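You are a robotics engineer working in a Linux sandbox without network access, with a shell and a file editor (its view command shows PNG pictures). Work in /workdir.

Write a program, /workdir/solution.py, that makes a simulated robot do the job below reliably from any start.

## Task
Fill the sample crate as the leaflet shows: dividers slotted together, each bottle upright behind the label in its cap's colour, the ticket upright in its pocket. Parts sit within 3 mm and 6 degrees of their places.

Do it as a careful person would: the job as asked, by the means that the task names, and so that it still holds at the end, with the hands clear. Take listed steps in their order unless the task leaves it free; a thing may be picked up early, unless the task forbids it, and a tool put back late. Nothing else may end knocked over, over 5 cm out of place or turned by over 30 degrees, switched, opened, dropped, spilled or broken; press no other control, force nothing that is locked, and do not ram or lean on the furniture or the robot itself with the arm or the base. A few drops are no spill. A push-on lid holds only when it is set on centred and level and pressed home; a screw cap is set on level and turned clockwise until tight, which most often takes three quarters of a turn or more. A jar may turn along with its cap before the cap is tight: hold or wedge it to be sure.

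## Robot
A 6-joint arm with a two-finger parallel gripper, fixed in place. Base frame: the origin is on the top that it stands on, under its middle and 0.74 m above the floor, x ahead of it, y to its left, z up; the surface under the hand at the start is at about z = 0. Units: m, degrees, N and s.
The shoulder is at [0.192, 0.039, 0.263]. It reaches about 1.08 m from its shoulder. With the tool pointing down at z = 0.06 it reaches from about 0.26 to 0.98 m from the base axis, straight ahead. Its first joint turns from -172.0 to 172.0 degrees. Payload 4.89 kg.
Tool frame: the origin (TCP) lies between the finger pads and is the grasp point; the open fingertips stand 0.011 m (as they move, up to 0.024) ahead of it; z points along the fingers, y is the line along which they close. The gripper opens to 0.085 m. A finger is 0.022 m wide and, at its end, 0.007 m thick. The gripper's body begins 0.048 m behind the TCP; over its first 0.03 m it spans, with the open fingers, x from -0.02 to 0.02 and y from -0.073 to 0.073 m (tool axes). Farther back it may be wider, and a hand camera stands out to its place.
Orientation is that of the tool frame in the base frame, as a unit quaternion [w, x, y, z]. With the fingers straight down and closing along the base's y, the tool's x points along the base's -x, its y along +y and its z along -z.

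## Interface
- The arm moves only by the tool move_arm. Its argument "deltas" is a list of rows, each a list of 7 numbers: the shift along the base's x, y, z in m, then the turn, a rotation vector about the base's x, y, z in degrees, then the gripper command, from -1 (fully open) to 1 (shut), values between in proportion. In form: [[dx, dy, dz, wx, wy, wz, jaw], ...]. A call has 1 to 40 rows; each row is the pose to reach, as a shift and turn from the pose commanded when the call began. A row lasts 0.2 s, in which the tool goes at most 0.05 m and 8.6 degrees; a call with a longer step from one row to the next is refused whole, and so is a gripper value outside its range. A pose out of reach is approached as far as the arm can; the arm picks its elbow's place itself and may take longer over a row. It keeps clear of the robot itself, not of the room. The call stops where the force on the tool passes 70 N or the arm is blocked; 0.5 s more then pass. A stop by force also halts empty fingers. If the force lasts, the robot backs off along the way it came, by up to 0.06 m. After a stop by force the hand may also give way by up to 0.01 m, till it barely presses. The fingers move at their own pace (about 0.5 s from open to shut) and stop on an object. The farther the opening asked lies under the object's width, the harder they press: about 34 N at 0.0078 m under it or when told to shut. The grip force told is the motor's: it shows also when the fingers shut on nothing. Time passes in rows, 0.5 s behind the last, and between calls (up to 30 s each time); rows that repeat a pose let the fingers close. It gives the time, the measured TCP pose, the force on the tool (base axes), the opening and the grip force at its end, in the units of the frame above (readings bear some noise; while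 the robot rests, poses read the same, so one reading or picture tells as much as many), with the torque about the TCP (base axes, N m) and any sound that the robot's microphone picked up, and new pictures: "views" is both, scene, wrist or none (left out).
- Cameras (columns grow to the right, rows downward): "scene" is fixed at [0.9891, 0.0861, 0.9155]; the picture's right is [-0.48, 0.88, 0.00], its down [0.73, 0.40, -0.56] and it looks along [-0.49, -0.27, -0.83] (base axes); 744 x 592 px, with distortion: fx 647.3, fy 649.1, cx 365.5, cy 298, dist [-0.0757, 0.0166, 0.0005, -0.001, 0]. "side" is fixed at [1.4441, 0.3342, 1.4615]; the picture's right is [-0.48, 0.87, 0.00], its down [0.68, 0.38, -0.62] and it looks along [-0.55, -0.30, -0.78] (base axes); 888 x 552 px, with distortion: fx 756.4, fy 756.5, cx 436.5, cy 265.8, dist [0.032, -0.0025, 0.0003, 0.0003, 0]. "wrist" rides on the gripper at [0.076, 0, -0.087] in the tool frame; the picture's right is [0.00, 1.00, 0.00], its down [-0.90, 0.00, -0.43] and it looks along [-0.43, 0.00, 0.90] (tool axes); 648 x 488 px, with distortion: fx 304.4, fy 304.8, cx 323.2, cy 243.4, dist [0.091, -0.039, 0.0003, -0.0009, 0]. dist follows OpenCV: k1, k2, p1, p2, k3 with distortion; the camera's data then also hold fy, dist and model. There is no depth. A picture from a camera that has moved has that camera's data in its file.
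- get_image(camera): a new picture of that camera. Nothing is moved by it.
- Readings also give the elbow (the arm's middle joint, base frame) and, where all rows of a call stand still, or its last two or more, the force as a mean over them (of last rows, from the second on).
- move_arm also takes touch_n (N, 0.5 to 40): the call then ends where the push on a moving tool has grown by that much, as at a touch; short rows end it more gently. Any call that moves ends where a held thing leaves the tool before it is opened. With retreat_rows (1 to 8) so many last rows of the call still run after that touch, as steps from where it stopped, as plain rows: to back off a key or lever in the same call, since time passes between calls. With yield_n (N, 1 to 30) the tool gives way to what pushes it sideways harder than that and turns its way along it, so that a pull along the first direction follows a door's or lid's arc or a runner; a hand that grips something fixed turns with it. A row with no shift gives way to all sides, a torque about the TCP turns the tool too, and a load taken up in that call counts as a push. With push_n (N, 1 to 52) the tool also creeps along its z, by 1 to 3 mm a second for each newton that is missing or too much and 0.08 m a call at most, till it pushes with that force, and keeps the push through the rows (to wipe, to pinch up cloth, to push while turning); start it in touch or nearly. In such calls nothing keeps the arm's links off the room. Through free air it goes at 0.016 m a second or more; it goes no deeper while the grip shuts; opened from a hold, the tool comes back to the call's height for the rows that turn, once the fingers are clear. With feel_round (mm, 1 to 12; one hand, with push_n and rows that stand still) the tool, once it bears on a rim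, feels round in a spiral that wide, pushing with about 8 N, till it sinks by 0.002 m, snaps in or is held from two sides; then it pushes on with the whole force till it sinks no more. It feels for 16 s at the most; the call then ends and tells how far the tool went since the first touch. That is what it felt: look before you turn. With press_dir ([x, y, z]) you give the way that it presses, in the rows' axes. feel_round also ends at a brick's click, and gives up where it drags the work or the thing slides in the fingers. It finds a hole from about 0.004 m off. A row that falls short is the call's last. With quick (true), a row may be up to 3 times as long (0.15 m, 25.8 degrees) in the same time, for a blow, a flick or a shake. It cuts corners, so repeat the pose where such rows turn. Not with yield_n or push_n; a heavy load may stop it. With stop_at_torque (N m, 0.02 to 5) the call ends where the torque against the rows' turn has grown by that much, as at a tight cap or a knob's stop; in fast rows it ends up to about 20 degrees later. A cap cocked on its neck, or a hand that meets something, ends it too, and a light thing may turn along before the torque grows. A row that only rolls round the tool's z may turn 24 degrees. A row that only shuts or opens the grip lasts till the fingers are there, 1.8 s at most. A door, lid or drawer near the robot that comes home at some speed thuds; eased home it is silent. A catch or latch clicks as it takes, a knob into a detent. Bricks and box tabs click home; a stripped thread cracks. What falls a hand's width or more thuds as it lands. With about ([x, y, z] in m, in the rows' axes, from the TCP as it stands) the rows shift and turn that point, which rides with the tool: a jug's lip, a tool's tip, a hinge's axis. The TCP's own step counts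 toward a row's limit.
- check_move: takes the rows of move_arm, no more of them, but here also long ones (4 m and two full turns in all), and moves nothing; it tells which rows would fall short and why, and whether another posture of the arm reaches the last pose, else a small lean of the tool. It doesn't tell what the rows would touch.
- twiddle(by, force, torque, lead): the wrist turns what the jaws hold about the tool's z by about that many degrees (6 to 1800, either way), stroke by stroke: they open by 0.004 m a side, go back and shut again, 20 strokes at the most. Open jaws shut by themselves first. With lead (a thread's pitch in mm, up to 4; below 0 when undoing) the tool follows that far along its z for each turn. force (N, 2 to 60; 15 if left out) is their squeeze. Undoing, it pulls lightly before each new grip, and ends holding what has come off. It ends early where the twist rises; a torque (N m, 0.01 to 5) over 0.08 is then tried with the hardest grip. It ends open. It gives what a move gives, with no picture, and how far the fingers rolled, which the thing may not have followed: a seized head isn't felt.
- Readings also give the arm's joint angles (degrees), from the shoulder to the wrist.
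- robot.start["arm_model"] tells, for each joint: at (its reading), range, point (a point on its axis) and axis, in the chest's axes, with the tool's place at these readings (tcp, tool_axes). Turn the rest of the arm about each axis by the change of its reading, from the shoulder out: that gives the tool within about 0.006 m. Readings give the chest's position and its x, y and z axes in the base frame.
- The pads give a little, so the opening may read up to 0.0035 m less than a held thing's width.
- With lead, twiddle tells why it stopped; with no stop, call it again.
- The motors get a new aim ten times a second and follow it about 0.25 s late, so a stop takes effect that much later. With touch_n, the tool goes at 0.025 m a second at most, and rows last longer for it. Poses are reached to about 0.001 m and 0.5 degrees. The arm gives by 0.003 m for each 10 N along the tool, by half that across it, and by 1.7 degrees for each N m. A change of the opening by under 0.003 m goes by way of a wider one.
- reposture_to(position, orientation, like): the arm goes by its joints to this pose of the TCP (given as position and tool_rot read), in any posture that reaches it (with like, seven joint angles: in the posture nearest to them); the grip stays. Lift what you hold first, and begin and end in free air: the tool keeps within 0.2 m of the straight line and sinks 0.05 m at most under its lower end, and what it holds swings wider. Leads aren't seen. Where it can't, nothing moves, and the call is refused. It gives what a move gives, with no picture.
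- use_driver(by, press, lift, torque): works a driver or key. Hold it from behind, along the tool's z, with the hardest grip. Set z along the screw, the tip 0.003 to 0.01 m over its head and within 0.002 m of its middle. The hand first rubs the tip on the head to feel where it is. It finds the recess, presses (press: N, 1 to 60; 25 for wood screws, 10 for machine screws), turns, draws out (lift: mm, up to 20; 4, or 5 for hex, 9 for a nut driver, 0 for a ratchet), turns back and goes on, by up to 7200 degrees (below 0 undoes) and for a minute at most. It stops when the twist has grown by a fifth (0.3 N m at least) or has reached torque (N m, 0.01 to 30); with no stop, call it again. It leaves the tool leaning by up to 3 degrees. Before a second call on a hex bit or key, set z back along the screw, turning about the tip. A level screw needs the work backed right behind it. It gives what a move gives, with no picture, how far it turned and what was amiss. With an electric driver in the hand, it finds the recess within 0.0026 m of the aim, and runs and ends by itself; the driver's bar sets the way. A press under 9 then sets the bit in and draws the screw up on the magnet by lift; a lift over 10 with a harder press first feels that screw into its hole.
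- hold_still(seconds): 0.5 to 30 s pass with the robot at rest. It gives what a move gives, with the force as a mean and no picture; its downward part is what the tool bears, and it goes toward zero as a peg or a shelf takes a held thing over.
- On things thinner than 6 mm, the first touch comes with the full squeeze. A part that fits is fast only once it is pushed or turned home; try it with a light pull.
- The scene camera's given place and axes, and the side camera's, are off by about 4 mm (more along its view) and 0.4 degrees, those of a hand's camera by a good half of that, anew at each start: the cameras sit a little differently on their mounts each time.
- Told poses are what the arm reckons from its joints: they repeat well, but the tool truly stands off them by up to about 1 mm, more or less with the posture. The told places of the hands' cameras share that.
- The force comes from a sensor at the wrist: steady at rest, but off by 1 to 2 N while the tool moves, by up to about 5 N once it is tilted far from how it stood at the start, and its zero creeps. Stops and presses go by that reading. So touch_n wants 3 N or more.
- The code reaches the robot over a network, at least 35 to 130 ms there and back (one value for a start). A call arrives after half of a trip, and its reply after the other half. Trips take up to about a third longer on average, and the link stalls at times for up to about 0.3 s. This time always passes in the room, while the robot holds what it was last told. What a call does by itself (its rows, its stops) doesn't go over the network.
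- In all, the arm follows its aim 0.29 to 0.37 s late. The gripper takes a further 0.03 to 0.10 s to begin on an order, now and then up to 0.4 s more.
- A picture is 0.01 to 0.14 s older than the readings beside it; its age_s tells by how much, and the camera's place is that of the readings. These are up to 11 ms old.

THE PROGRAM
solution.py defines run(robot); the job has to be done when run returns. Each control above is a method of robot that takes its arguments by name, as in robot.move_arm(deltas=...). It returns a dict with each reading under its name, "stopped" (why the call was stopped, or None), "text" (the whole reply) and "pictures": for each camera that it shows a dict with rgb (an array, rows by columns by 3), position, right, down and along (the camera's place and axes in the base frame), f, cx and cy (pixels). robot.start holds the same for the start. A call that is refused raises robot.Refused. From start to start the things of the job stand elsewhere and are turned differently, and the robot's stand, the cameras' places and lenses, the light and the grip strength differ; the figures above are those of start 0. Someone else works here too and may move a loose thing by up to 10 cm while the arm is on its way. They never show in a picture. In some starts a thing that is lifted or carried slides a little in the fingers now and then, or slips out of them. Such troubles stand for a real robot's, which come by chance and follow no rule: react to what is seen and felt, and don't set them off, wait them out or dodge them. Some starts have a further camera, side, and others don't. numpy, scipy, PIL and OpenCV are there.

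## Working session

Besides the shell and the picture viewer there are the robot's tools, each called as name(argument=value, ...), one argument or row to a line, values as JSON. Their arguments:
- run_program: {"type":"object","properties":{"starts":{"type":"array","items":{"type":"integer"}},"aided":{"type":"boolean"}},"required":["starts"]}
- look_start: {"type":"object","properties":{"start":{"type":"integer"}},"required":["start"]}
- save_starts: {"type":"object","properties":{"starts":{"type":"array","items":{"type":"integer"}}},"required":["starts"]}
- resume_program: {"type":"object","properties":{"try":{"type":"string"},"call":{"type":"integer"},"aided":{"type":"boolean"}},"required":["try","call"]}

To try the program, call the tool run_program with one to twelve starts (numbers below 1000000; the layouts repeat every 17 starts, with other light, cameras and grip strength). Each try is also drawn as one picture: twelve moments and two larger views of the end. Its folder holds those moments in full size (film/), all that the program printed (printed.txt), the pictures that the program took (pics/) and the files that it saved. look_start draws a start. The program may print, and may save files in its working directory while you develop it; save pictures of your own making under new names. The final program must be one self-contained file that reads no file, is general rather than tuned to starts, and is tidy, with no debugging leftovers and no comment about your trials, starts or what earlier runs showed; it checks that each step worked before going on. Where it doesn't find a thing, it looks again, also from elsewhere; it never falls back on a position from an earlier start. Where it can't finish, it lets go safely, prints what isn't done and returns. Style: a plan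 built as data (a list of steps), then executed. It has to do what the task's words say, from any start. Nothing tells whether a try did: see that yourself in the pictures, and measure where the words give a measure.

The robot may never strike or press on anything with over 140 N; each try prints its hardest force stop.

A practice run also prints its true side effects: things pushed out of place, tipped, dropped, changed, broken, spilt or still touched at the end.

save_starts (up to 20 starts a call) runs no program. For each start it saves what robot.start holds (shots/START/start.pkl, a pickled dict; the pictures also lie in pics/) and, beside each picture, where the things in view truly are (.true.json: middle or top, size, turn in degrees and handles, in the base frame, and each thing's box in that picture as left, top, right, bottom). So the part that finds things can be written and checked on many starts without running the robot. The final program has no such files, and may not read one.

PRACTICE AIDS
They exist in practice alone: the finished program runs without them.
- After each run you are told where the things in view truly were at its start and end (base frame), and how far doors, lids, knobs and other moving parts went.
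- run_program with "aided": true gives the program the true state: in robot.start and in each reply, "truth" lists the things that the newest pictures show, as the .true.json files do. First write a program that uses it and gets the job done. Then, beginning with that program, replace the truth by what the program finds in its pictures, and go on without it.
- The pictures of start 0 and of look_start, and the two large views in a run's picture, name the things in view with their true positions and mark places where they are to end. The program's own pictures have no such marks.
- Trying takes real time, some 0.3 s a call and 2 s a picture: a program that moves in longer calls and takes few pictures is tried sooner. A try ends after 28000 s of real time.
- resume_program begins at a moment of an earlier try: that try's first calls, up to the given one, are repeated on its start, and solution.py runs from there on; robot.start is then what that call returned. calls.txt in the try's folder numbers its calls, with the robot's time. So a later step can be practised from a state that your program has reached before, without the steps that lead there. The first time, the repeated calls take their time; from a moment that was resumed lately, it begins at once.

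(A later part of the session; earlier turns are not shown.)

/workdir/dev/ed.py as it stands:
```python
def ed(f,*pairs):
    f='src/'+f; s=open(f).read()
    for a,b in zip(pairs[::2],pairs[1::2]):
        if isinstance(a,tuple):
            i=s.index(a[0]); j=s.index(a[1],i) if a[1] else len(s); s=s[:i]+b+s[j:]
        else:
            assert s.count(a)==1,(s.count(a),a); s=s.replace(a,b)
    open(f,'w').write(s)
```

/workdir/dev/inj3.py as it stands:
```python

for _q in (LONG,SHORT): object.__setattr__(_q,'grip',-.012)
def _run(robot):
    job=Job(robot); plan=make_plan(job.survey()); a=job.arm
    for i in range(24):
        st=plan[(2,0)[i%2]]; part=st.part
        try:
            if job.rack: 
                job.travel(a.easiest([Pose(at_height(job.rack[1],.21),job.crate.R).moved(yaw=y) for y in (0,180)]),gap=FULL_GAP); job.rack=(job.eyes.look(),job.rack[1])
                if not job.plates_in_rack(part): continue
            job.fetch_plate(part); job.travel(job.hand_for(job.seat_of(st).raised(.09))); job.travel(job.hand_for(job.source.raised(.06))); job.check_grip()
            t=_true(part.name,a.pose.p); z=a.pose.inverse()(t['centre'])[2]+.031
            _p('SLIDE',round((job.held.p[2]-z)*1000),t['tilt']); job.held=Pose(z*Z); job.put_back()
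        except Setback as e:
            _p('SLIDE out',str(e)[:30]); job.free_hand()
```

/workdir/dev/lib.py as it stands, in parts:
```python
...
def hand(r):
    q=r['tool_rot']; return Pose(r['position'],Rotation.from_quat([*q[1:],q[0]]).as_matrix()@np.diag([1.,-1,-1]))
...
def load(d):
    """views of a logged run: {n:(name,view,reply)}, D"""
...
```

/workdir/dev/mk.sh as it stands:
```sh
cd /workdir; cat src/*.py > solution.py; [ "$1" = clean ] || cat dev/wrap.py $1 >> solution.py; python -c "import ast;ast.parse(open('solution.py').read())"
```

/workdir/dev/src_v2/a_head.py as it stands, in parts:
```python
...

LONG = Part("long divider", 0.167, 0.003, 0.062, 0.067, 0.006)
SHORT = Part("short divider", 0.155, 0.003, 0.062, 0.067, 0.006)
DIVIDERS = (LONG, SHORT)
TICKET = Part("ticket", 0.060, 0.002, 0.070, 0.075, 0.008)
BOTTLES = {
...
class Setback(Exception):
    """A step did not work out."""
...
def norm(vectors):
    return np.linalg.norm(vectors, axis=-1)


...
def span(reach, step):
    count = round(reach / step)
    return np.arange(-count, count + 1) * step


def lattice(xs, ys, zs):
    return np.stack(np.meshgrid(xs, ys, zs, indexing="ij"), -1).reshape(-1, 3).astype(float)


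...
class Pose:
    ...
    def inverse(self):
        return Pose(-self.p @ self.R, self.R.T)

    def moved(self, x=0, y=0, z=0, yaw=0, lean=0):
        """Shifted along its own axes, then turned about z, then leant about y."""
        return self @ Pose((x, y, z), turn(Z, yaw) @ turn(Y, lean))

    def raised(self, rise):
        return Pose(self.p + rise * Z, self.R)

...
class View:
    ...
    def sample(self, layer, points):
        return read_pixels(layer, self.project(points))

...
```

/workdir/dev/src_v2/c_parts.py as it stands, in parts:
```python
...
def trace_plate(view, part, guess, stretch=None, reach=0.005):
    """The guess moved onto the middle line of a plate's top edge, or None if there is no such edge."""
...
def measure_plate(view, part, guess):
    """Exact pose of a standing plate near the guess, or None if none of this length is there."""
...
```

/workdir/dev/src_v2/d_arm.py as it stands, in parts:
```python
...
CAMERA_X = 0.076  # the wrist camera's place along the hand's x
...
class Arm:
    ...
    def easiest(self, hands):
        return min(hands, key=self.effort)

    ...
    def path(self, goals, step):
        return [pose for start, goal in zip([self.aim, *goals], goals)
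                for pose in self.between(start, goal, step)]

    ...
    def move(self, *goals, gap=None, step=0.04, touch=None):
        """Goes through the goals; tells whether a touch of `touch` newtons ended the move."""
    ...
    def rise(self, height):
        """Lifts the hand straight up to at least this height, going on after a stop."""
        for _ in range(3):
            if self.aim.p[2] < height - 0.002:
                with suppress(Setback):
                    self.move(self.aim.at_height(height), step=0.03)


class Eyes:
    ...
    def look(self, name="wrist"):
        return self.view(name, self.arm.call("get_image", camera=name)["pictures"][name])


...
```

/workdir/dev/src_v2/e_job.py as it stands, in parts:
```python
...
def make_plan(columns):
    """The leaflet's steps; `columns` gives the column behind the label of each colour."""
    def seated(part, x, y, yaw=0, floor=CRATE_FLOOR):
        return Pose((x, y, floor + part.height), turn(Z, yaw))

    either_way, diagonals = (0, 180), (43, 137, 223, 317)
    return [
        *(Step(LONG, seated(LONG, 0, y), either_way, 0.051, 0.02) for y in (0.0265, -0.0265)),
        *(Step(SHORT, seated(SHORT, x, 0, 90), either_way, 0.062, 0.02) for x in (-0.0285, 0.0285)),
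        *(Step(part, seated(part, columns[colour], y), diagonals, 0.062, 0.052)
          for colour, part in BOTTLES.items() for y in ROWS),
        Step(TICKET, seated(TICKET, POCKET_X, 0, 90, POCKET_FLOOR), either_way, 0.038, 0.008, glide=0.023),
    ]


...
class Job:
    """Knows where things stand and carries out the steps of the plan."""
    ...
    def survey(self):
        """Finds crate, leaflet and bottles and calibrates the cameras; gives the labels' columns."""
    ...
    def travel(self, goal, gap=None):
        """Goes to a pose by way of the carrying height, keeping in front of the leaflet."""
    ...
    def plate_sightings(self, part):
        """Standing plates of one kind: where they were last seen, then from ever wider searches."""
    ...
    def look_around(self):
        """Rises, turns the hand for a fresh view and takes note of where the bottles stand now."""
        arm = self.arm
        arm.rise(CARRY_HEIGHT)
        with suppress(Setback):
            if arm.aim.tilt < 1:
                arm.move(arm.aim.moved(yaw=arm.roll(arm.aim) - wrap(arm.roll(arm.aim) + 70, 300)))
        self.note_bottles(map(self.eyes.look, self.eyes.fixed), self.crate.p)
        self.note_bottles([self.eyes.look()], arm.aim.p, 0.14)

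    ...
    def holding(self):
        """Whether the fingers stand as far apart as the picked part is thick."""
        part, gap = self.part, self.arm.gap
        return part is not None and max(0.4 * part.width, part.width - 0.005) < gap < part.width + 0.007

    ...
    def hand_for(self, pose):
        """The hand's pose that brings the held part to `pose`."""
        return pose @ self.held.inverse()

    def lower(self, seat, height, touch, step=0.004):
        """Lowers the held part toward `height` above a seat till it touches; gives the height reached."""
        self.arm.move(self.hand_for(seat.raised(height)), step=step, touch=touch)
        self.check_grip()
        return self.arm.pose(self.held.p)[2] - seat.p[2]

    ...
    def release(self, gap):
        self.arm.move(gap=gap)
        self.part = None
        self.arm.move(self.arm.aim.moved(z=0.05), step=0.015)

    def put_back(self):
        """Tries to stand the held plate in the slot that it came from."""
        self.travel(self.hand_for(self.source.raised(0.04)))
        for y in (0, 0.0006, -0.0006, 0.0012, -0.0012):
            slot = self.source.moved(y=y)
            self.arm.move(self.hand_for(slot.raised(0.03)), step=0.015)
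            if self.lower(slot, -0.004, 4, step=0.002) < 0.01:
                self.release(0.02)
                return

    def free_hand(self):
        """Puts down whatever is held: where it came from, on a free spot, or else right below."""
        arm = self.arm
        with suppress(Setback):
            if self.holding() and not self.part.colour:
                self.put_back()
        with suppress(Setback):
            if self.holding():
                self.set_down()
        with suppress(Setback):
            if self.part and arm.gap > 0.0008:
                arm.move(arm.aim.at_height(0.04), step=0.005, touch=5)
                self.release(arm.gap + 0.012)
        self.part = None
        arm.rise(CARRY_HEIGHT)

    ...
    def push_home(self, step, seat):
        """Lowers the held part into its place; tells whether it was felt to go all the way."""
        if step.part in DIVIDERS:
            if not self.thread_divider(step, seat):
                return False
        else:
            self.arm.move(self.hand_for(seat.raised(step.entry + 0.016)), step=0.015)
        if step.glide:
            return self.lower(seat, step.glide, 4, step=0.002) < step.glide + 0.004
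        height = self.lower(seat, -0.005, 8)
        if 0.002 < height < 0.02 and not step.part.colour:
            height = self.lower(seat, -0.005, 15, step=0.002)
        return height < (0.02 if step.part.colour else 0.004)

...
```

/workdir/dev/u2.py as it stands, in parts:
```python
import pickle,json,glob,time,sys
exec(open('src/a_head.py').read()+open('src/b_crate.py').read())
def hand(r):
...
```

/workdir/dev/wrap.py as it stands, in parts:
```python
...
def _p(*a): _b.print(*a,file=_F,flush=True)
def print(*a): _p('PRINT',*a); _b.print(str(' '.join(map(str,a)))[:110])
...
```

```bash
cd /workdir && python - <<'E'
import sys; sys.path.append('dev')
from ed import ed
ed('e_job.py',('    def put_back(','    def free_hand('),'''    def put_back(self):
        """Tries to stand the held plate in its narrow slot by drawing its lower edge across it."""
        beside = self.source.moved(y=0.0015)
        self.travel(self.hand_for(beside.raised(0.05)))
        height = self.lower(beside, -0.004, 4) - 0.0005
        self.arm.move(*(self.hand_for(self.source.moved(0, y, height)) for y in (-0.0015, 0)), step=0.0003)
        if self.lower(self.source, -0.004, 8) < max(0.01, height - 0.01):
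            self.release(0.02)

''')
ed('a_head.py','0.167, 0.003, 0.062, 0.067, 0.006','0.167, 0.003, 0.062, 0.067, -0.013','0.155, 0.003, 0.062, 0.067, 0.006','0.155, 0.003, 0.062, 0.067, -0.013')
s=open('dev/inj3.py').read()
s=s.replace("for _q in (LONG,SHORT): object.__setattr__(_q,'grip',-.012)","object.__setattr__(TICKET,'grip',-.013)").replace("plan[(2,0)[i%2]]","plan[(2,0,13)[i%3]]").replace("range(24)","range(30)").replace("job.put_back()\n","job.put_back()\n            if job.part: raise Setback('no slot')\n").replace("_p('SLIDE',round","_p('SLIDE',part.name[0],round").replace("'SLIDE out',","'SLIDE out',part.name[0],")
open('dev/inj3.py','w').write(s)
E
sh dev/mk.sh dev/inj3.py
```

```text
(no output)
```

run_program(
  starts=[36,32,6,17],
  aided=true,
)

```text
start 36: the program ran to its end; ended at 815 s after 418 calls; force stops 0; side effects: none; picture: runs/016_start36/film.png
truly, at the start (base frame, m): long divider middle [0.86, -0.275, 0.036], turned -180.0 degrees; short divider middle [0.86, -0.195, 0.036], turned -180.0 degrees; long divider middle [0.86, -0.315, 0.036], turned -180.0 degrees; short divider middle [0.86, -0.235, 0.037], turned 180.0 degrees; lot ticket middle [0.86, -0.156, 0.04], turned -180.0 degrees; white-capped bottle middle [0.326, -0.222, 0.044], turned -18.0 degrees; white-capped bottle middle [0.493, -0.039, 0.044], turned -176.0 degrees; white-capped bottle middle [0.33, -0.434, 0.044], turned 134.0 degrees; blue-capped bottle middle [0.238, -0.154, 0.044], turned -92.0 degrees; blue-capped bottle middle [0.41, -0.3, 0.044], turned 67.0 degrees; blue-capped bottle middle [0.419, -0.111, 0.044], turned -174.0 degrees; red-capped bottle middle [0.419, -0.22, 0.044], turned -49.0 degrees; red-capped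 bottle middle [0.284, -0.317, 0.044], turned 108.0 degrees; red-capped bottle middle [0.243, -0.226, 0.044], turned 18.0 degrees; leaflet middle [0.615, -0.473, 0.133], turned -176.0 degrees; sample crate middle [0.597, -0.225, 0.028], turned -180.0 degrees
truly, at the end (base frame, m): long divider middle [0.858, -0.276, 0.036], turned -180.0 degrees; short divider middle [0.866, -0.195, 0.036], turned 180.0 degrees; long divider middle [0.861, -0.315, 0.036], turned 180.0 degrees; short divider middle [0.754, -0.203, 0.009], turned 109.0 degrees; lot ticket middle [0.6, -0.026, 0.001], turned 180.0 degrees; white-capped bottle middle [0.326, -0.222, 0.044], turned -18.0 degrees; white-capped bottle middle [0.493, -0.039, 0.044], turned -176.0 degrees; white-capped bottle middle [0.33, -0.434, 0.044], turned 134.0 degrees; blue-capped bottle middle [0.238, -0.154, 0.044], turned -92.0 degrees; blue-capped bottle middle [0.41, -0.3, 0.044], turned 67.0 degrees; blue-capped bottle middle [0.419, -0.111, 0.044], turned -174.0 degrees; red-capped bottle middle [0.419, -0.22, 0.044], turned -49.0 degrees; red-capped bottle middle [0.284, -0.317, 0.044], turned 108.0 degrees; red-capped bottle middle [0.243, -0.226, 0.044], turned 18.0 degrees; sample crate middle [0.597, -0.225, 0.028], turned -180.0 degrees; leaflet middle [0.615, -0.473, 0.133], turned -176.0 degrees

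start 32: the program ran to its end; ended at 799 s after 406 calls; force stops 0; side effects: none; picture: runs/016_start32/film.png
truly, at the start (base frame, m): long divider middle [0.86, -0.275, 0.036], turned -180.0 degrees; short divider middle [0.86, -0.195, 0.036], turned -180.0 degrees; long divider middle [0.86, -0.315, 0.036], turned -180.0 degrees; short divider middle [0.86, -0.235, 0.037], turned 180.0 degrees; lot ticket middle [0.86, -0.156, 0.04], turned -180.0 degrees; white-capped bottle middle [0.325, -0.224, 0.044], turned -20.0 degrees; white-capped bottle middle [0.48, -0.044, 0.044], turned -150.0 degrees; white-capped bottle middle [0.225, -0.388, 0.044], turned 120.0 degrees; blue-capped bottle middle [0.341, -0.053, 0.044], turned -94.0 degrees; blue-capped bottle middle [0.449, -0.317, 0.044], turned 63.0 degrees; blue-capped bottle middle [0.305, -0.141, 0.044], turned -157.0 degrees; red-capped bottle middle [0.392, -0.133, 0.044], turned -24.0 degrees; red-capped bottle middle [0.339, -0.329, 0.044], turned 88.0 degrees; red-capped bottle middle [0.201, -0.288, 0.044], turned 60.0 degrees; sample crate middle [0.597, -0.225, 0.028], turned -180.0 degrees; leaflet middle [0.492, -0.492, 0.133], turned -176.0 degrees
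truly, at the end (base frame, m): long divider middle [0.719, -0.055, 0.031], turned -180.0 degrees; short divider middle [0.75, 0.005, 0.031], turned -180.0 degrees; long divider middle [0.862, -0.315, 0.036], turned -180.0 degrees; short divider middle [0.653, -0.227, 0.035], turned 107.0 degrees; lot ticket middle [0.6, -0.03, 0.001], turned -179.0 degrees; white-capped bottle middle [0.325, -0.224, 0.044], turned -20.0 degrees; white-capped bottle middle [0.48, -0.044, 0.044], turned -150.0 degrees; white-capped bottle middle [0.225, -0.388, 0.044], turned 120.0 degrees; blue-capped bottle middle [0.341, -0.053, 0.044], turned -94.0 degrees; blue-capped bottle middle [0.449, -0.317, 0.044], turned 63.0 degrees; blue-capped bottle middle [0.305, -0.141, 0.044], turned -157.0 degrees; red-capped bottle middle [0.392, -0.133, 0.044], turned -24.0 degrees; red-capped bottle middle [0.339, -0.329, 0.044], turned 88.0 degrees; red-capped bottle middle [0.201, -0.288, 0.044], turned 60.0 degrees; sample crate middle [0.597, -0.225, 0.028], turned 180.0 degrees; leaflet middle [0.492, -0.492, 0.133], turned -176.0 degrees

start 6: the program ran to its end; ended at 611 s after 321 calls; force stops 0; side effects: none; picture: runs/016_start6/film.png
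truly, at the start (base frame, m): long divider middle [0.81, -0.325, 0.036], turned -180.0 degrees; short divider middle [0.81, -0.245, 0.036], turned -180.0 degrees; long divider middle [0.81, -0.365, 0.036], turned -180.0 degrees; short divider middle [0.81, -0.285, 0.037], turned 180.0 degrees; lot ticket middle [0.81, -0.206, 0.04], turned -180.0 degrees; white-capped bottle middle [0.275, -0.274, 0.044], turned -20.0 degrees; white-capped bottle middle [0.376, -0.198, 0.044], turned 177.0 degrees; white-capped bottle middle [0.158, -0.422, 0.044], turned -94.0 degrees; blue-capped bottle middle [0.196, -0.17, 0.044], turned -106.0 degrees; blue-capped bottle middle [0.404, -0.348, 0.044], turned 86.0 degrees; blue-capped bottle middle [0.288, -0.145, 0.044], turned -131.0 degrees; red-capped bottle middle [0.37, -0.274, 0.044], turned -43.0 degrees; red-capped bottle middle [0.289, -0.356, 0.044], turned 76.0 degrees; red-capped bottle middle [0.189, -0.331, 0.044], turned -178.0 degrees; leaflet middle [0.549, -0.528, 0.133], turned 174.0 degrees; sample crate middle [0.547, -0.275, 0.028], turned -180.0 degrees
truly, at the end (base frame, m): long divider middle [0.544, -0.072, 0.002], turned 178.0 degrees; short divider middle [0.81, -0.245, 0.036], turned 180.0 degrees; long divider middle [0.685, -0.138, 0.002], turned -179.0 degrees; short divider middle [0.667, -0.076, 0.005], turned 175.0 degrees; lot ticket middle [0.4, -0.071, 0.001], turned 180.0 degrees; white-capped bottle middle [0.275, -0.274, 0.044], turned -20.0 degrees; white-capped bottle middle [0.376, -0.198, 0.044], turned 177.0 degrees; white-capped bottle middle [0.158, -0.422, 0.044], turned -94.0 degrees; blue-capped bottle middle [0.196, -0.17, 0.044], turned -106.0 degrees; blue-capped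 bottle middle [0.404, -0.348, 0.044], turned 86.0 degrees; blue-capped bottle middle [0.288, -0.145, 0.044], turned -131.0 degrees; red-capped bottle middle [0.37, -0.274, 0.044], turned -43.0 degrees; red-capped bottle middle [0.289, -0.356, 0.044], turned 76.0 degrees; red-capped bottle middle [0.189, -0.331, 0.044], turned -178.0 degrees; sample crate middle [0.547, -0.275, 0.028], turned -180.0 degrees; leaflet middle [0.549, -0.528, 0.133], turned 174.0 degrees

start 17: the program ran to its end; ended at 511 s after 270 calls; force stops 0; side effects: none; picture: runs/016_start17/film.png
truly, at the start (base frame, m): long divider middle [0.81, -0.325, 0.036], turned 180.0 degrees; short divider middle [0.81, -0.245, 0.036], turned 180.0 degrees; long divider middle [0.81, -0.365, 0.036], turned 180.0 degrees; short divider middle [0.81, -0.285, 0.037], turned 180.0 degrees; lot ticket middle [0.81, -0.206, 0.04], turned 180.0 degrees; white-capped bottle middle [0.275, -0.274, 0.044], turned -20.0 degrees; white-capped bottle middle [0.473, -0.077, 0.044], turned 149.0 degrees; white-capped bottle middle [0.223, -0.451, 0.044], turned 104.0 degrees; blue-capped bottle middle [0.335, -0.107, 0.044], turned -100.0 degrees; blue-capped bottle middle [0.392, -0.364, 0.044], turned 64.0 degrees; blue-capped bottle middle [0.26, -0.186, 0.044], turned -129.0 degrees; red-capped bottle middle [0.374, -0.243, 0.044], turned -88.0 degrees; red-capped bottle middle [0.317, -0.403, 0.044], turned 88.0 degrees; red-capped bottle middle [0.174, -0.255, 0.044], turned -7.0 degrees; sample crate middle [0.547, -0.275, 0.028], turned 180.0 degrees; leaflet middle [0.615, -0.546, 0.133], turned -178.0 degrees
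truly, at the end (base frame, m): long divider middle [0.696, -0.145, 0.008], turned -172.0 degrees; short divider middle [0.61, -0.045, 0.032], turned -180.0 degrees; long divider middle [0.4, -0.045, 0.031], turned -179.0 degrees; short divider middle [0.574, -0.136, 0.002], turned -178.0 degrees; lot ticket middle [0.701, -0.017, 0.001], turned -179.0 degrees; white-capped bottle middle [0.275, -0.274, 0.044], turned -20.0 degrees; white-capped bottle middle [0.473, -0.077, 0.044], turned 149.0 degrees; white-capped bottle middle [0.223, -0.451, 0.044], turned 104.0 degrees; blue-capped bottle middle [0.335, -0.107, 0.044], turned -100.0 degrees; blue-capped bottle middle [0.392, -0.364, 0.044], turned 64.0 degrees; blue-capped bottle middle [0.26, -0.186, 0.044], turned -129.0 degrees; red-capped bottle middle [0.374, -0.243, 0.044], turned -88.0 degrees; red-capped bottle middle [0.317, -0.403, 0.044], turned 88.0 degrees; red-capped bottle middle [0.174, -0.255, 0.044], turned -7.0 degrees; leaflet middle [0.615, -0.546, 0.133], turned -178.0 degrees; sample crate middle [0.547, -0.275, 0.028], turned 180.0 degrees
```

```bash
cd /workdir && for s in 36 32 6 17; do grep -c SLIDE runs/016_start$s/log.txt; grep SLIDE runs/016_start$s/log.txt | cut -c7- | grep -v -E '^. -?[01] 0$' | tr '\n' '|'; echo; done
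```

```text
26
s 24 0|t 9 0|out t no slot|out s stopped in row 14: the held th|l 26 0|t 104 90|s 5 0|out l no slot|out l no slot|s 4 0|l 6 0|out l no slot|
28
t 9 0|out t no slot|out s no slot|s -2 0|out s stopped in row 18: the held th|out l no slot|out s no slot|out s no slot|out s no slot|s 7 0|out s no slot|out l no slot|
20
s 5 0|out l no slot|t 5 0|out t no slot|out s no slot|out s no slot|out l no slot|s 28 0|s 3 0|s 4 0|s 29 0|out s no slot|s 5 0|
16
s 5 0|out s no slot|l 24 0|t 10 0|out t no slot|out l no slot|s 4 0|out s no slot|out l no slot|out l no slot|
```

```bash
cd /workdir && cat > dev/x1.py <<'E'
from lib import *
for d in sorted(sum([glob.glob(f'runs/{k}_*') for k in sys.argv[1:]],[])):
    D=pickle.load(open(d+'/log.pkl','rb')); seq=[]; nm=None
    for n,k,r in D['log']:
        if k!='move_arm': continue
        H=hand(r); P=[t for t in r['truth'] if 'divider' in t['name'] or 'ticket' in t['name']]
        if r['finger_gap']<.004 and P:
            if not seq: nm=min(P,key=lambda t:norm(H.inverse()(t['centre'])-[0,0,-.02]))['name']
            Q=[t for t in P if t['name']==nm]
            if not Q: continue
            t=min(Q,key=lambda t:norm(H.inverse()(t['centre'])-[0,0,-.03])); q=H.inverse()(t['centre'])
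            seq.append((n,round(H.p[2]*1000),q,r['finger_gap'],t['tilt']))
        else:
            if seq and max(norm(s[2]-seq[0][2]) for s in seq[:5])>.008: print(d[14:],nm[:5],seq[0][0],*[f"z{s[1]}:{round((seq[0][2]-s[2])[2]*1000)}{'!' if s[3]<.001 else ''}" for s in seq[1:5]])
            seq=[]
E
python dev/x1.py 015 016
```

```text
36 short 57 z85:31 z145:30 z115:30 z123:31
17 long  52 z84:24 z144:24 z114:24 z128:24
32 short 191 z84:29 z145:93! z210:158!
36 short 27 z84:21 z144:26 z113:25 z128:26
36 short 84 z84:0 z143:0 z210:157!
36 long  94 z85:26 z146:26 z115:26 z130:26
36 long  330 z84:0 z144:0 z114:6 z110:9
6 short 179 z84:30 z143:29 z113:29 z132:29
6 short 279 z84:30 z144:29 z114:30 z133:30
```

```bash
cd /workdir && cat > dev/x2.py <<'E'
from lib import *
def width(v,edge,part,layer,a,b):
    across=span(.004,.00005); al=np.arange(a,b,.001)
    S=v.sample(layer,edge(lattice(al,across,0))).reshape(len(al),-1)
    sl=gaussian_filter1d(S,4,axis=1,order=1,mode='nearest'); h=len(across)//2
    w=across[h+sl[:,h:].argmin(1)]-across[sl[:,:h].argmax(1)]
    return np.median(w)
ims=[]
for d in sorted(sum([glob.glob(f'runs/{k}_*') for k in sys.argv[1:]],[])):
    V,D=load(d); row=[]
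    for n,(c,mk,r,last) in V.items():
        if c!='wrist' or not .001<last['finger_gap']<.004: continue
        H=hand(last); v=mk(); t=min([t for t in r['truth'] if 'divider' in t['name'] or 'ticket' in t['name']],key=lambda t:norm(H.inverse()(t['centre'])-[0,0,-.03]))
        part=[p for p in(LONG,SHORT,TICKET) if p.name in t['name']][0]; z=H.inverse()(t['centre'])[2]+part.height/2
        a,b=(.022,part.length/2-.008) if part is not TICKET else (.013,.028)
        e=trace_plate(v,part,H.moved(z=z),(a,b),.003)
        if e is None: row.append('-'); continue
        row.append(part.name[0]+f'{(part.width/width(v,e,part,v.card,a,b)-1)*(.087-z)*1000:.0f}')
        if len(row) in (1,5) and len(ims)<6: ims.append(cv2.resize(v.picture['rgb'][40:488,283:363,::-1],None,fx=2,fy=1))
    print(d[14:],*row,end=' | ')
cv2.imwrite('v/a.png',np.hstack(ims))
E
python -W ignore dev/x2.py 011 014
```

```text
15 l21 l20 s5 s5 t11 | 17 l0 l0 s-3 s-4 | 19 l13 l13 s7 s7 t14 | 20 l12 l10 s4 s5 t14 | 24 l14 l12 s5 s5 t20 | 25 l9 l8 s-4 s-4 t8 | 26 l-11 l-10 s-13 s-13 t14 | 6 l21 l20 s8 s8 t5 | 28 l3 l1 s-4 s-2 t11 | 29 l21 l21 s8 s8 t17 | 30 l16 l16 s5 s3 t14 | 31 l14 l12 s5 s7 t20 | 32 l19 l12 s7 s5 t14 | 33 l17 l21 s7 s7 t14 | 34 l23 l19 s5 s7 t11 | 35 l17 l16 s8 s5 t17 | 36 l14 l12 | 37 l17 l16 s7 s7 t13 | 
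```

View /workdir/v/a.png

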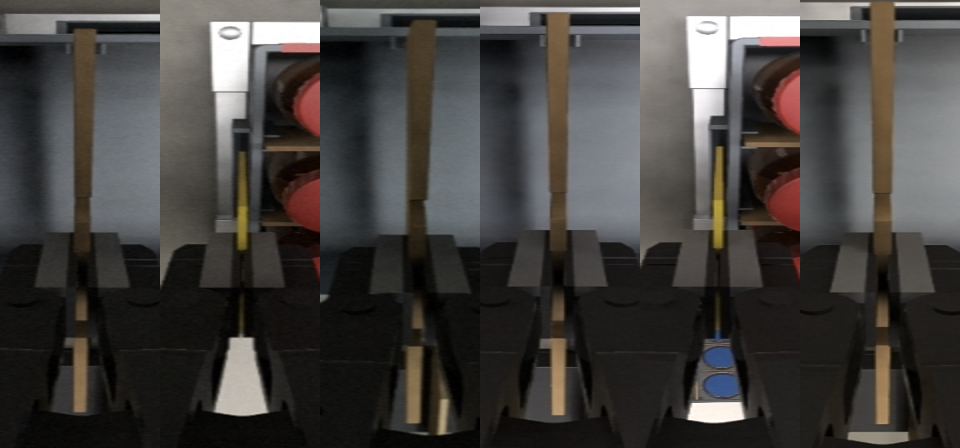

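```bash
cd /workdir && python - <<'E'
import sys; sys.path.append('dev')
from ed import ed
ed('e_job.py',('    def put_back(','    def free_hand('),'',
'''        with suppress(Setback):
            if self.holding() and not self.part.colour:
                self.put_back()
''','',
'"""Puts down whatever is held: where it came from, on a free spot, or else right below."""','"""Puts down whatever is held, on a free spot or else right below, and lifts the hand clear."""',
'glide=0.023','glide=0.029',
'return height < (0.02 if step.part.colour else 0.004)','return height < 0.02  # it may have slid this far in the fingers; nothing but the floor is so low')
ed('a_head.py','0.070, 0.075, 0.008','0.070, 0.075, 0.002')
E
cat > dev/inj4.py <<'E'

def _run(robot):
    job=Job(robot); plan=make_plan(job.survey()); a=job.arm
    for part in (LONG,SHORT,TICKET):
        for plate in job.plate_sightings(part):
            plate=a.easiest([plate,plate.moved(yaw=180)]); job.travel(plate.moved(part.length/2-.008-CAMERA_X,0,.06),gap=.03)
            plate=measure_plate(job.eyes.look(),part,plate)
            if plate: break
        a.move(plate.raised(.04))
        for s in ((.016,.008,0) if part is TICKET else (.032,.022,.012,0)):
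            a.move(gap=.012); a.move(plate.raised(part.grip+s),step=.01); a.move(gap=0); job.eyes.look()
        a.move(plate.raised(part.grip+.012),step=.01); job.eyes.look(); a.move(plate.raised(part.grip),touch=5); a.move(gap=.02); a.rise(.13)
E
sh dev/mk.sh dev/inj4.py
```

```text
(no output)
```

run_program(
  starts=[17,26,33],
  aided=true,
)

```text
start 17: the program crashed; ended at 0 s after 0 calls; force stops 0; side effects: none; picture: runs/017_start17/film.png
truly, at the start (base frame, m): long divider middle [0.81, -0.325, 0.036], turned 180.0 degrees; short divider middle [0.81, -0.245, 0.036], turned 180.0 degrees; long divider middle [0.81, -0.365, 0.036], turned 180.0 degrees; short divider middle [0.81, -0.285, 0.037], turned 180.0 degrees; lot ticket middle [0.81, -0.206, 0.04], turned 180.0 degrees; white-capped bottle middle [0.275, -0.274, 0.044], turned -20.0 degrees; white-capped bottle middle [0.473, -0.077, 0.044], turned 149.0 degrees; white-capped bottle middle [0.223, -0.451, 0.044], turned 104.0 degrees; blue-capped bottle middle [0.335, -0.107, 0.044], turned -100.0 degrees; blue-capped bottle middle [0.392, -0.364, 0.044], turned 64.0 degrees; blue-capped bottle middle [0.26, -0.186, 0.044], turned -129.0 degrees; red-capped bottle middle [0.374, -0.243, 0.044], turned -88.0 degrees; red-capped bottle middle [0.317, -0.403, 0.044], turned 88.0 degrees; red-capped bottle middle [0.174, -0.255, 0.044], turned -7.0 degrees; sample crate middle [0.547, -0.275, 0.028], turned 180.0 degrees; leaflet middle [0.615, -0.546, 0.133], turned -178.0 degrees
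truly, at the end (base frame, m): long divider middle [0.81, -0.325, 0.036], turned 180.0 degrees; short divider middle [0.81, -0.245, 0.036], turned 180.0 degrees; long divider middle [0.81, -0.365, 0.036], turned 180.0 degrees; short divider middle [0.81, -0.285, 0.037], turned 180.0 degrees; lot ticket middle [0.81, -0.206, 0.04], turned 180.0 degrees; white-capped bottle middle [0.275, -0.274, 0.044], turned -20.0 degrees; white-capped bottle middle [0.473, -0.077, 0.044], turned 149.0 degrees; white-capped bottle middle [0.223, -0.451, 0.044], turned 104.0 degrees; blue-capped bottle middle [0.335, -0.107, 0.044], turned -100.0 degrees; blue-capped bottle middle [0.392, -0.364, 0.044], turned 64.0 degrees; blue-capped bottle middle [0.26, -0.186, 0.044], turned -129.0 degrees; red-capped bottle middle [0.374, -0.243, 0.044], turned -88.0 degrees; red-capped bottle middle [0.317, -0.403, 0.044], turned 88.0 degrees; red-capped bottle middle [0.174, -0.255, 0.044], turned -7.0 degrees; sample crate middle [0.547, -0.275, 0.028], turned 180.0 degrees; leaflet middle [0.615, -0.546, 0.133], turned -178.0 degrees
Traceback (most recent call last):
  File "solution.py", line 1319, in <module>
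    for _n in ('regrip','set_down','stand_up','look_around','seek_bottle','put_back'): _hook(_n,lambda s,r,*a:r)
                                                                                       ~~~~~^^^^^^^^^^^^^^^^^^^^
  File "solution.py", line 1308, in _hook
    g=getattr(Job,name)
AttributeError: type object 'Job' has no attribute 'put_back'

start 26: the program crashed; ended at 0 s after 0 calls; force stops 0; side effects: none; picture: runs/017_start26/film.png
truly, at the start (base frame, m): long divider middle [0.325, -0.29, 0.036], turned -90.0 degrees; short divider middle [0.245, -0.29, 0.036], turned -90.0 degrees; long divider middle [0.365, -0.29, 0.036], turned -90.0 degrees; short divider middle [0.285, -0.29, 0.037], turned -90.0 degrees; lot ticket middle [0.206, -0.29, 0.04], turned -90.0 degrees; white-capped bottle middle [0.274, -0.825, 0.044], turned 70.0 degrees; white-capped bottle middle [0.118, -0.725, 0.044], turned -61.0 degrees; white-capped bottle middle [0.446, -0.904, 0.044], turned -117.0 degrees; blue-capped bottle middle [0.147, -0.896, 0.044], turned -1.0 degrees; blue-capped bottle middle [0.362, -0.721, 0.044], turned 144.0 degrees; blue-capped bottle middle [0.176, -0.825, 0.044], turned -77.0 degrees; red-capped bottle middle [0.25, -0.714, 0.044], turned 47.0 degrees; red-capped bottle middle [0.369, -0.807, 0.044], turned -164.0 degrees; red-capped bottle middle [0.281, -0.919, 0.044], turned 114.0 degrees; sample crate middle [0.275, -0.553, 0.028], turned -90.0 degrees
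truly, at the end (base frame, m): long divider middle [0.325, -0.29, 0.036], turned -90.0 degrees; short divider middle [0.245, -0.29, 0.036], turned -90.0 degrees; long divider middle [0.365, -0.29, 0.036], turned -90.0 degrees; short divider middle [0.285, -0.29, 0.037], turned -90.0 degrees; lot ticket middle [0.206, -0.29, 0.04], turned -90.0 degrees; white-capped bottle middle [0.274, -0.825, 0.044], turned 70.0 degrees; white-capped bottle middle [0.118, -0.725, 0.044], turned -61.0 degrees; white-capped bottle middle [0.446, -0.904, 0.044], turned -117.0 degrees; blue-capped bottle middle [0.147, -0.896, 0.044], turned -1.0 degrees; blue-capped bottle middle [0.362, -0.721, 0.044], turned 144.0 degrees; blue-capped bottle middle [0.176, -0.825, 0.044], turned -77.0 degrees; red-capped bottle middle [0.25, -0.714, 0.044], turned 47.0 degrees; red-capped bottle middle [0.369, -0.807, 0.044], turned -164.0 degrees; red-capped bottle middle [0.281, -0.919, 0.044], turned 114.0 degrees; sample crate middle [0.275, -0.553, 0.028], turned -90.0 degrees
Traceback (most recent call last):
  File "solution.py", line 1319, in <module>
    for _n in ('regrip','set_down','stand_up','look_around','seek_bottle','put_back'): _hook(_n,lambda s,r,*a:r)
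                                                                                       ~~~~~^^^^^^^^^^^^^^^^^^^^
  File "solution.py", line 1308, in _hook
    g=getattr(Job,name)
AttributeError: type object 'Job' has no attribute 'put_back'

start 33: the program crashed; ended at 0 s after 0 calls; force stops 0; side effects: none; picture: runs/017_start33/film.png
truly, at the start (base frame, m): long divider middle [0.435, 0.025, 0.036], turned -45.0 degrees; short divider middle [0.378, -0.032, 0.036], turned -45.0 degrees; long divider middle [0.463, 0.053, 0.036], turned -45.0 degrees; short divider middle [0.406, -0.004, 0.037], turned -45.0 degrees; lot ticket middle [0.351, -0.059, 0.04], turned -45.0 degrees; white-capped bottle middle [0.777, -0.39, 0.044], turned 115.0 degrees; white-capped bottle middle [0.556, -0.421, 0.044], turned -53.0 degrees; white-capped bottle middle [0.952, -0.325, 0.044], turned -96.0 degrees; blue-capped bottle middle [0.716, -0.572, 0.044], turned 28.0 degrees; blue-capped bottle middle [0.773, -0.265, 0.044], turned -145.0 degrees; blue-capped bottle middle [0.683, -0.462, 0.044], turned 1.0 degrees; red-capped bottle middle [0.697, -0.327, 0.044], turned 53.0 degrees; red-capped bottle middle [0.823, -0.331, 0.044], turned -142.0 degrees; red-capped bottle middle [0.886, -0.389, 0.044], turned 151.0 degrees; leaflet middle [0.725, 0.034, 0.133], turned -41.0 degrees; sample crate middle [0.586, -0.197, 0.028], turned -45.0 degrees
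truly, at the end (base frame, m): long divider middle [0.435, 0.025, 0.036], turned -45.0 degrees; short divider middle [0.378, -0.032, 0.036], turned -45.0 degrees; long divider middle [0.463, 0.053, 0.036], turned -45.0 degrees; short divider middle [0.406, -0.004, 0.037], turned -45.0 degrees; lot ticket middle [0.351, -0.059, 0.04], turned -45.0 degrees; white-capped bottle middle [0.777, -0.39, 0.044], turned 115.0 degrees; white-capped bottle middle [0.556, -0.421, 0.044], turned -53.0 degrees; white-capped bottle middle [0.952, -0.325, 0.044], turned -96.0 degrees; blue-capped bottle middle [0.716, -0.572, 0.044], turned 28.0 degrees; blue-capped bottle middle [0.773, -0.265, 0.044], turned -145.0 degrees; blue-capped bottle middle [0.683, -0.462, 0.044], turned 1.0 degrees; red-capped bottle middle [0.697, -0.327, 0.044], turned 53.0 degrees; red-capped bottle middle [0.823, -0.331, 0.044], turned -142.0 degrees; red-capped bottle middle [0.886, -0.389, 0.044], turned 151.0 degrees; leaflet middle [0.725, 0.034, 0.133], turned -41.0 degrees; sample crate middle [0.586, -0.197, 0.028], turned -45.0 degrees
Traceback (most recent call last):
  File "solution.py", line 1319, in <module>
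    for _n in ('regrip','set_down','stand_up','look_around','seek_bottle','put_back'): _hook(_n,lambda s,r,*a:r)
                                                                                       ~~~~~^^^^^^^^^^^^^^^^^^^^
  File "solution.py", line 1308, in _hook
    g=getattr(Job,name)
AttributeError: type object 'Job' has no attribute 'put_back'
```

```bash
cd /workdir && cat > dev/x3.py <<'E'
from lib import *
rows=[]
for d in sorted(glob.glob(f'runs/{sys.argv[1]}_*')):
    V,D=load(d); ims=[]
    for n,(c,mk,r,last) in V.items():
        if c!='wrist' or not .001<last['finger_gap']<.004: continue
        ims.append((255*(mk().picture['rgb'][200:488,290:356,::-1]/255.)**.7).astype(np.uint8))
    rows.append(np.hstack(ims[:15]))
cv2.imwrite('v/a.png',np.vstack(rows))
E
python dev/x3.py 017
```

```text
Traceback (most recent call last):
  File "/workdir/dev/x3.py", line 4, in <module>
    V,D=load(d); ims=[]
        ~~~~^^^
  File "/workdir/dev/lib.py", line 13, in load
    D=pickle.load(open(d+'/log.pkl','rb')); out={}; last=None
                  ~~~~^^^^^^^^^^^^^^^^^^^
FileNotFoundError: [Errno 2] No such file or directory: 'runs/017_start17/log.pkl'
```

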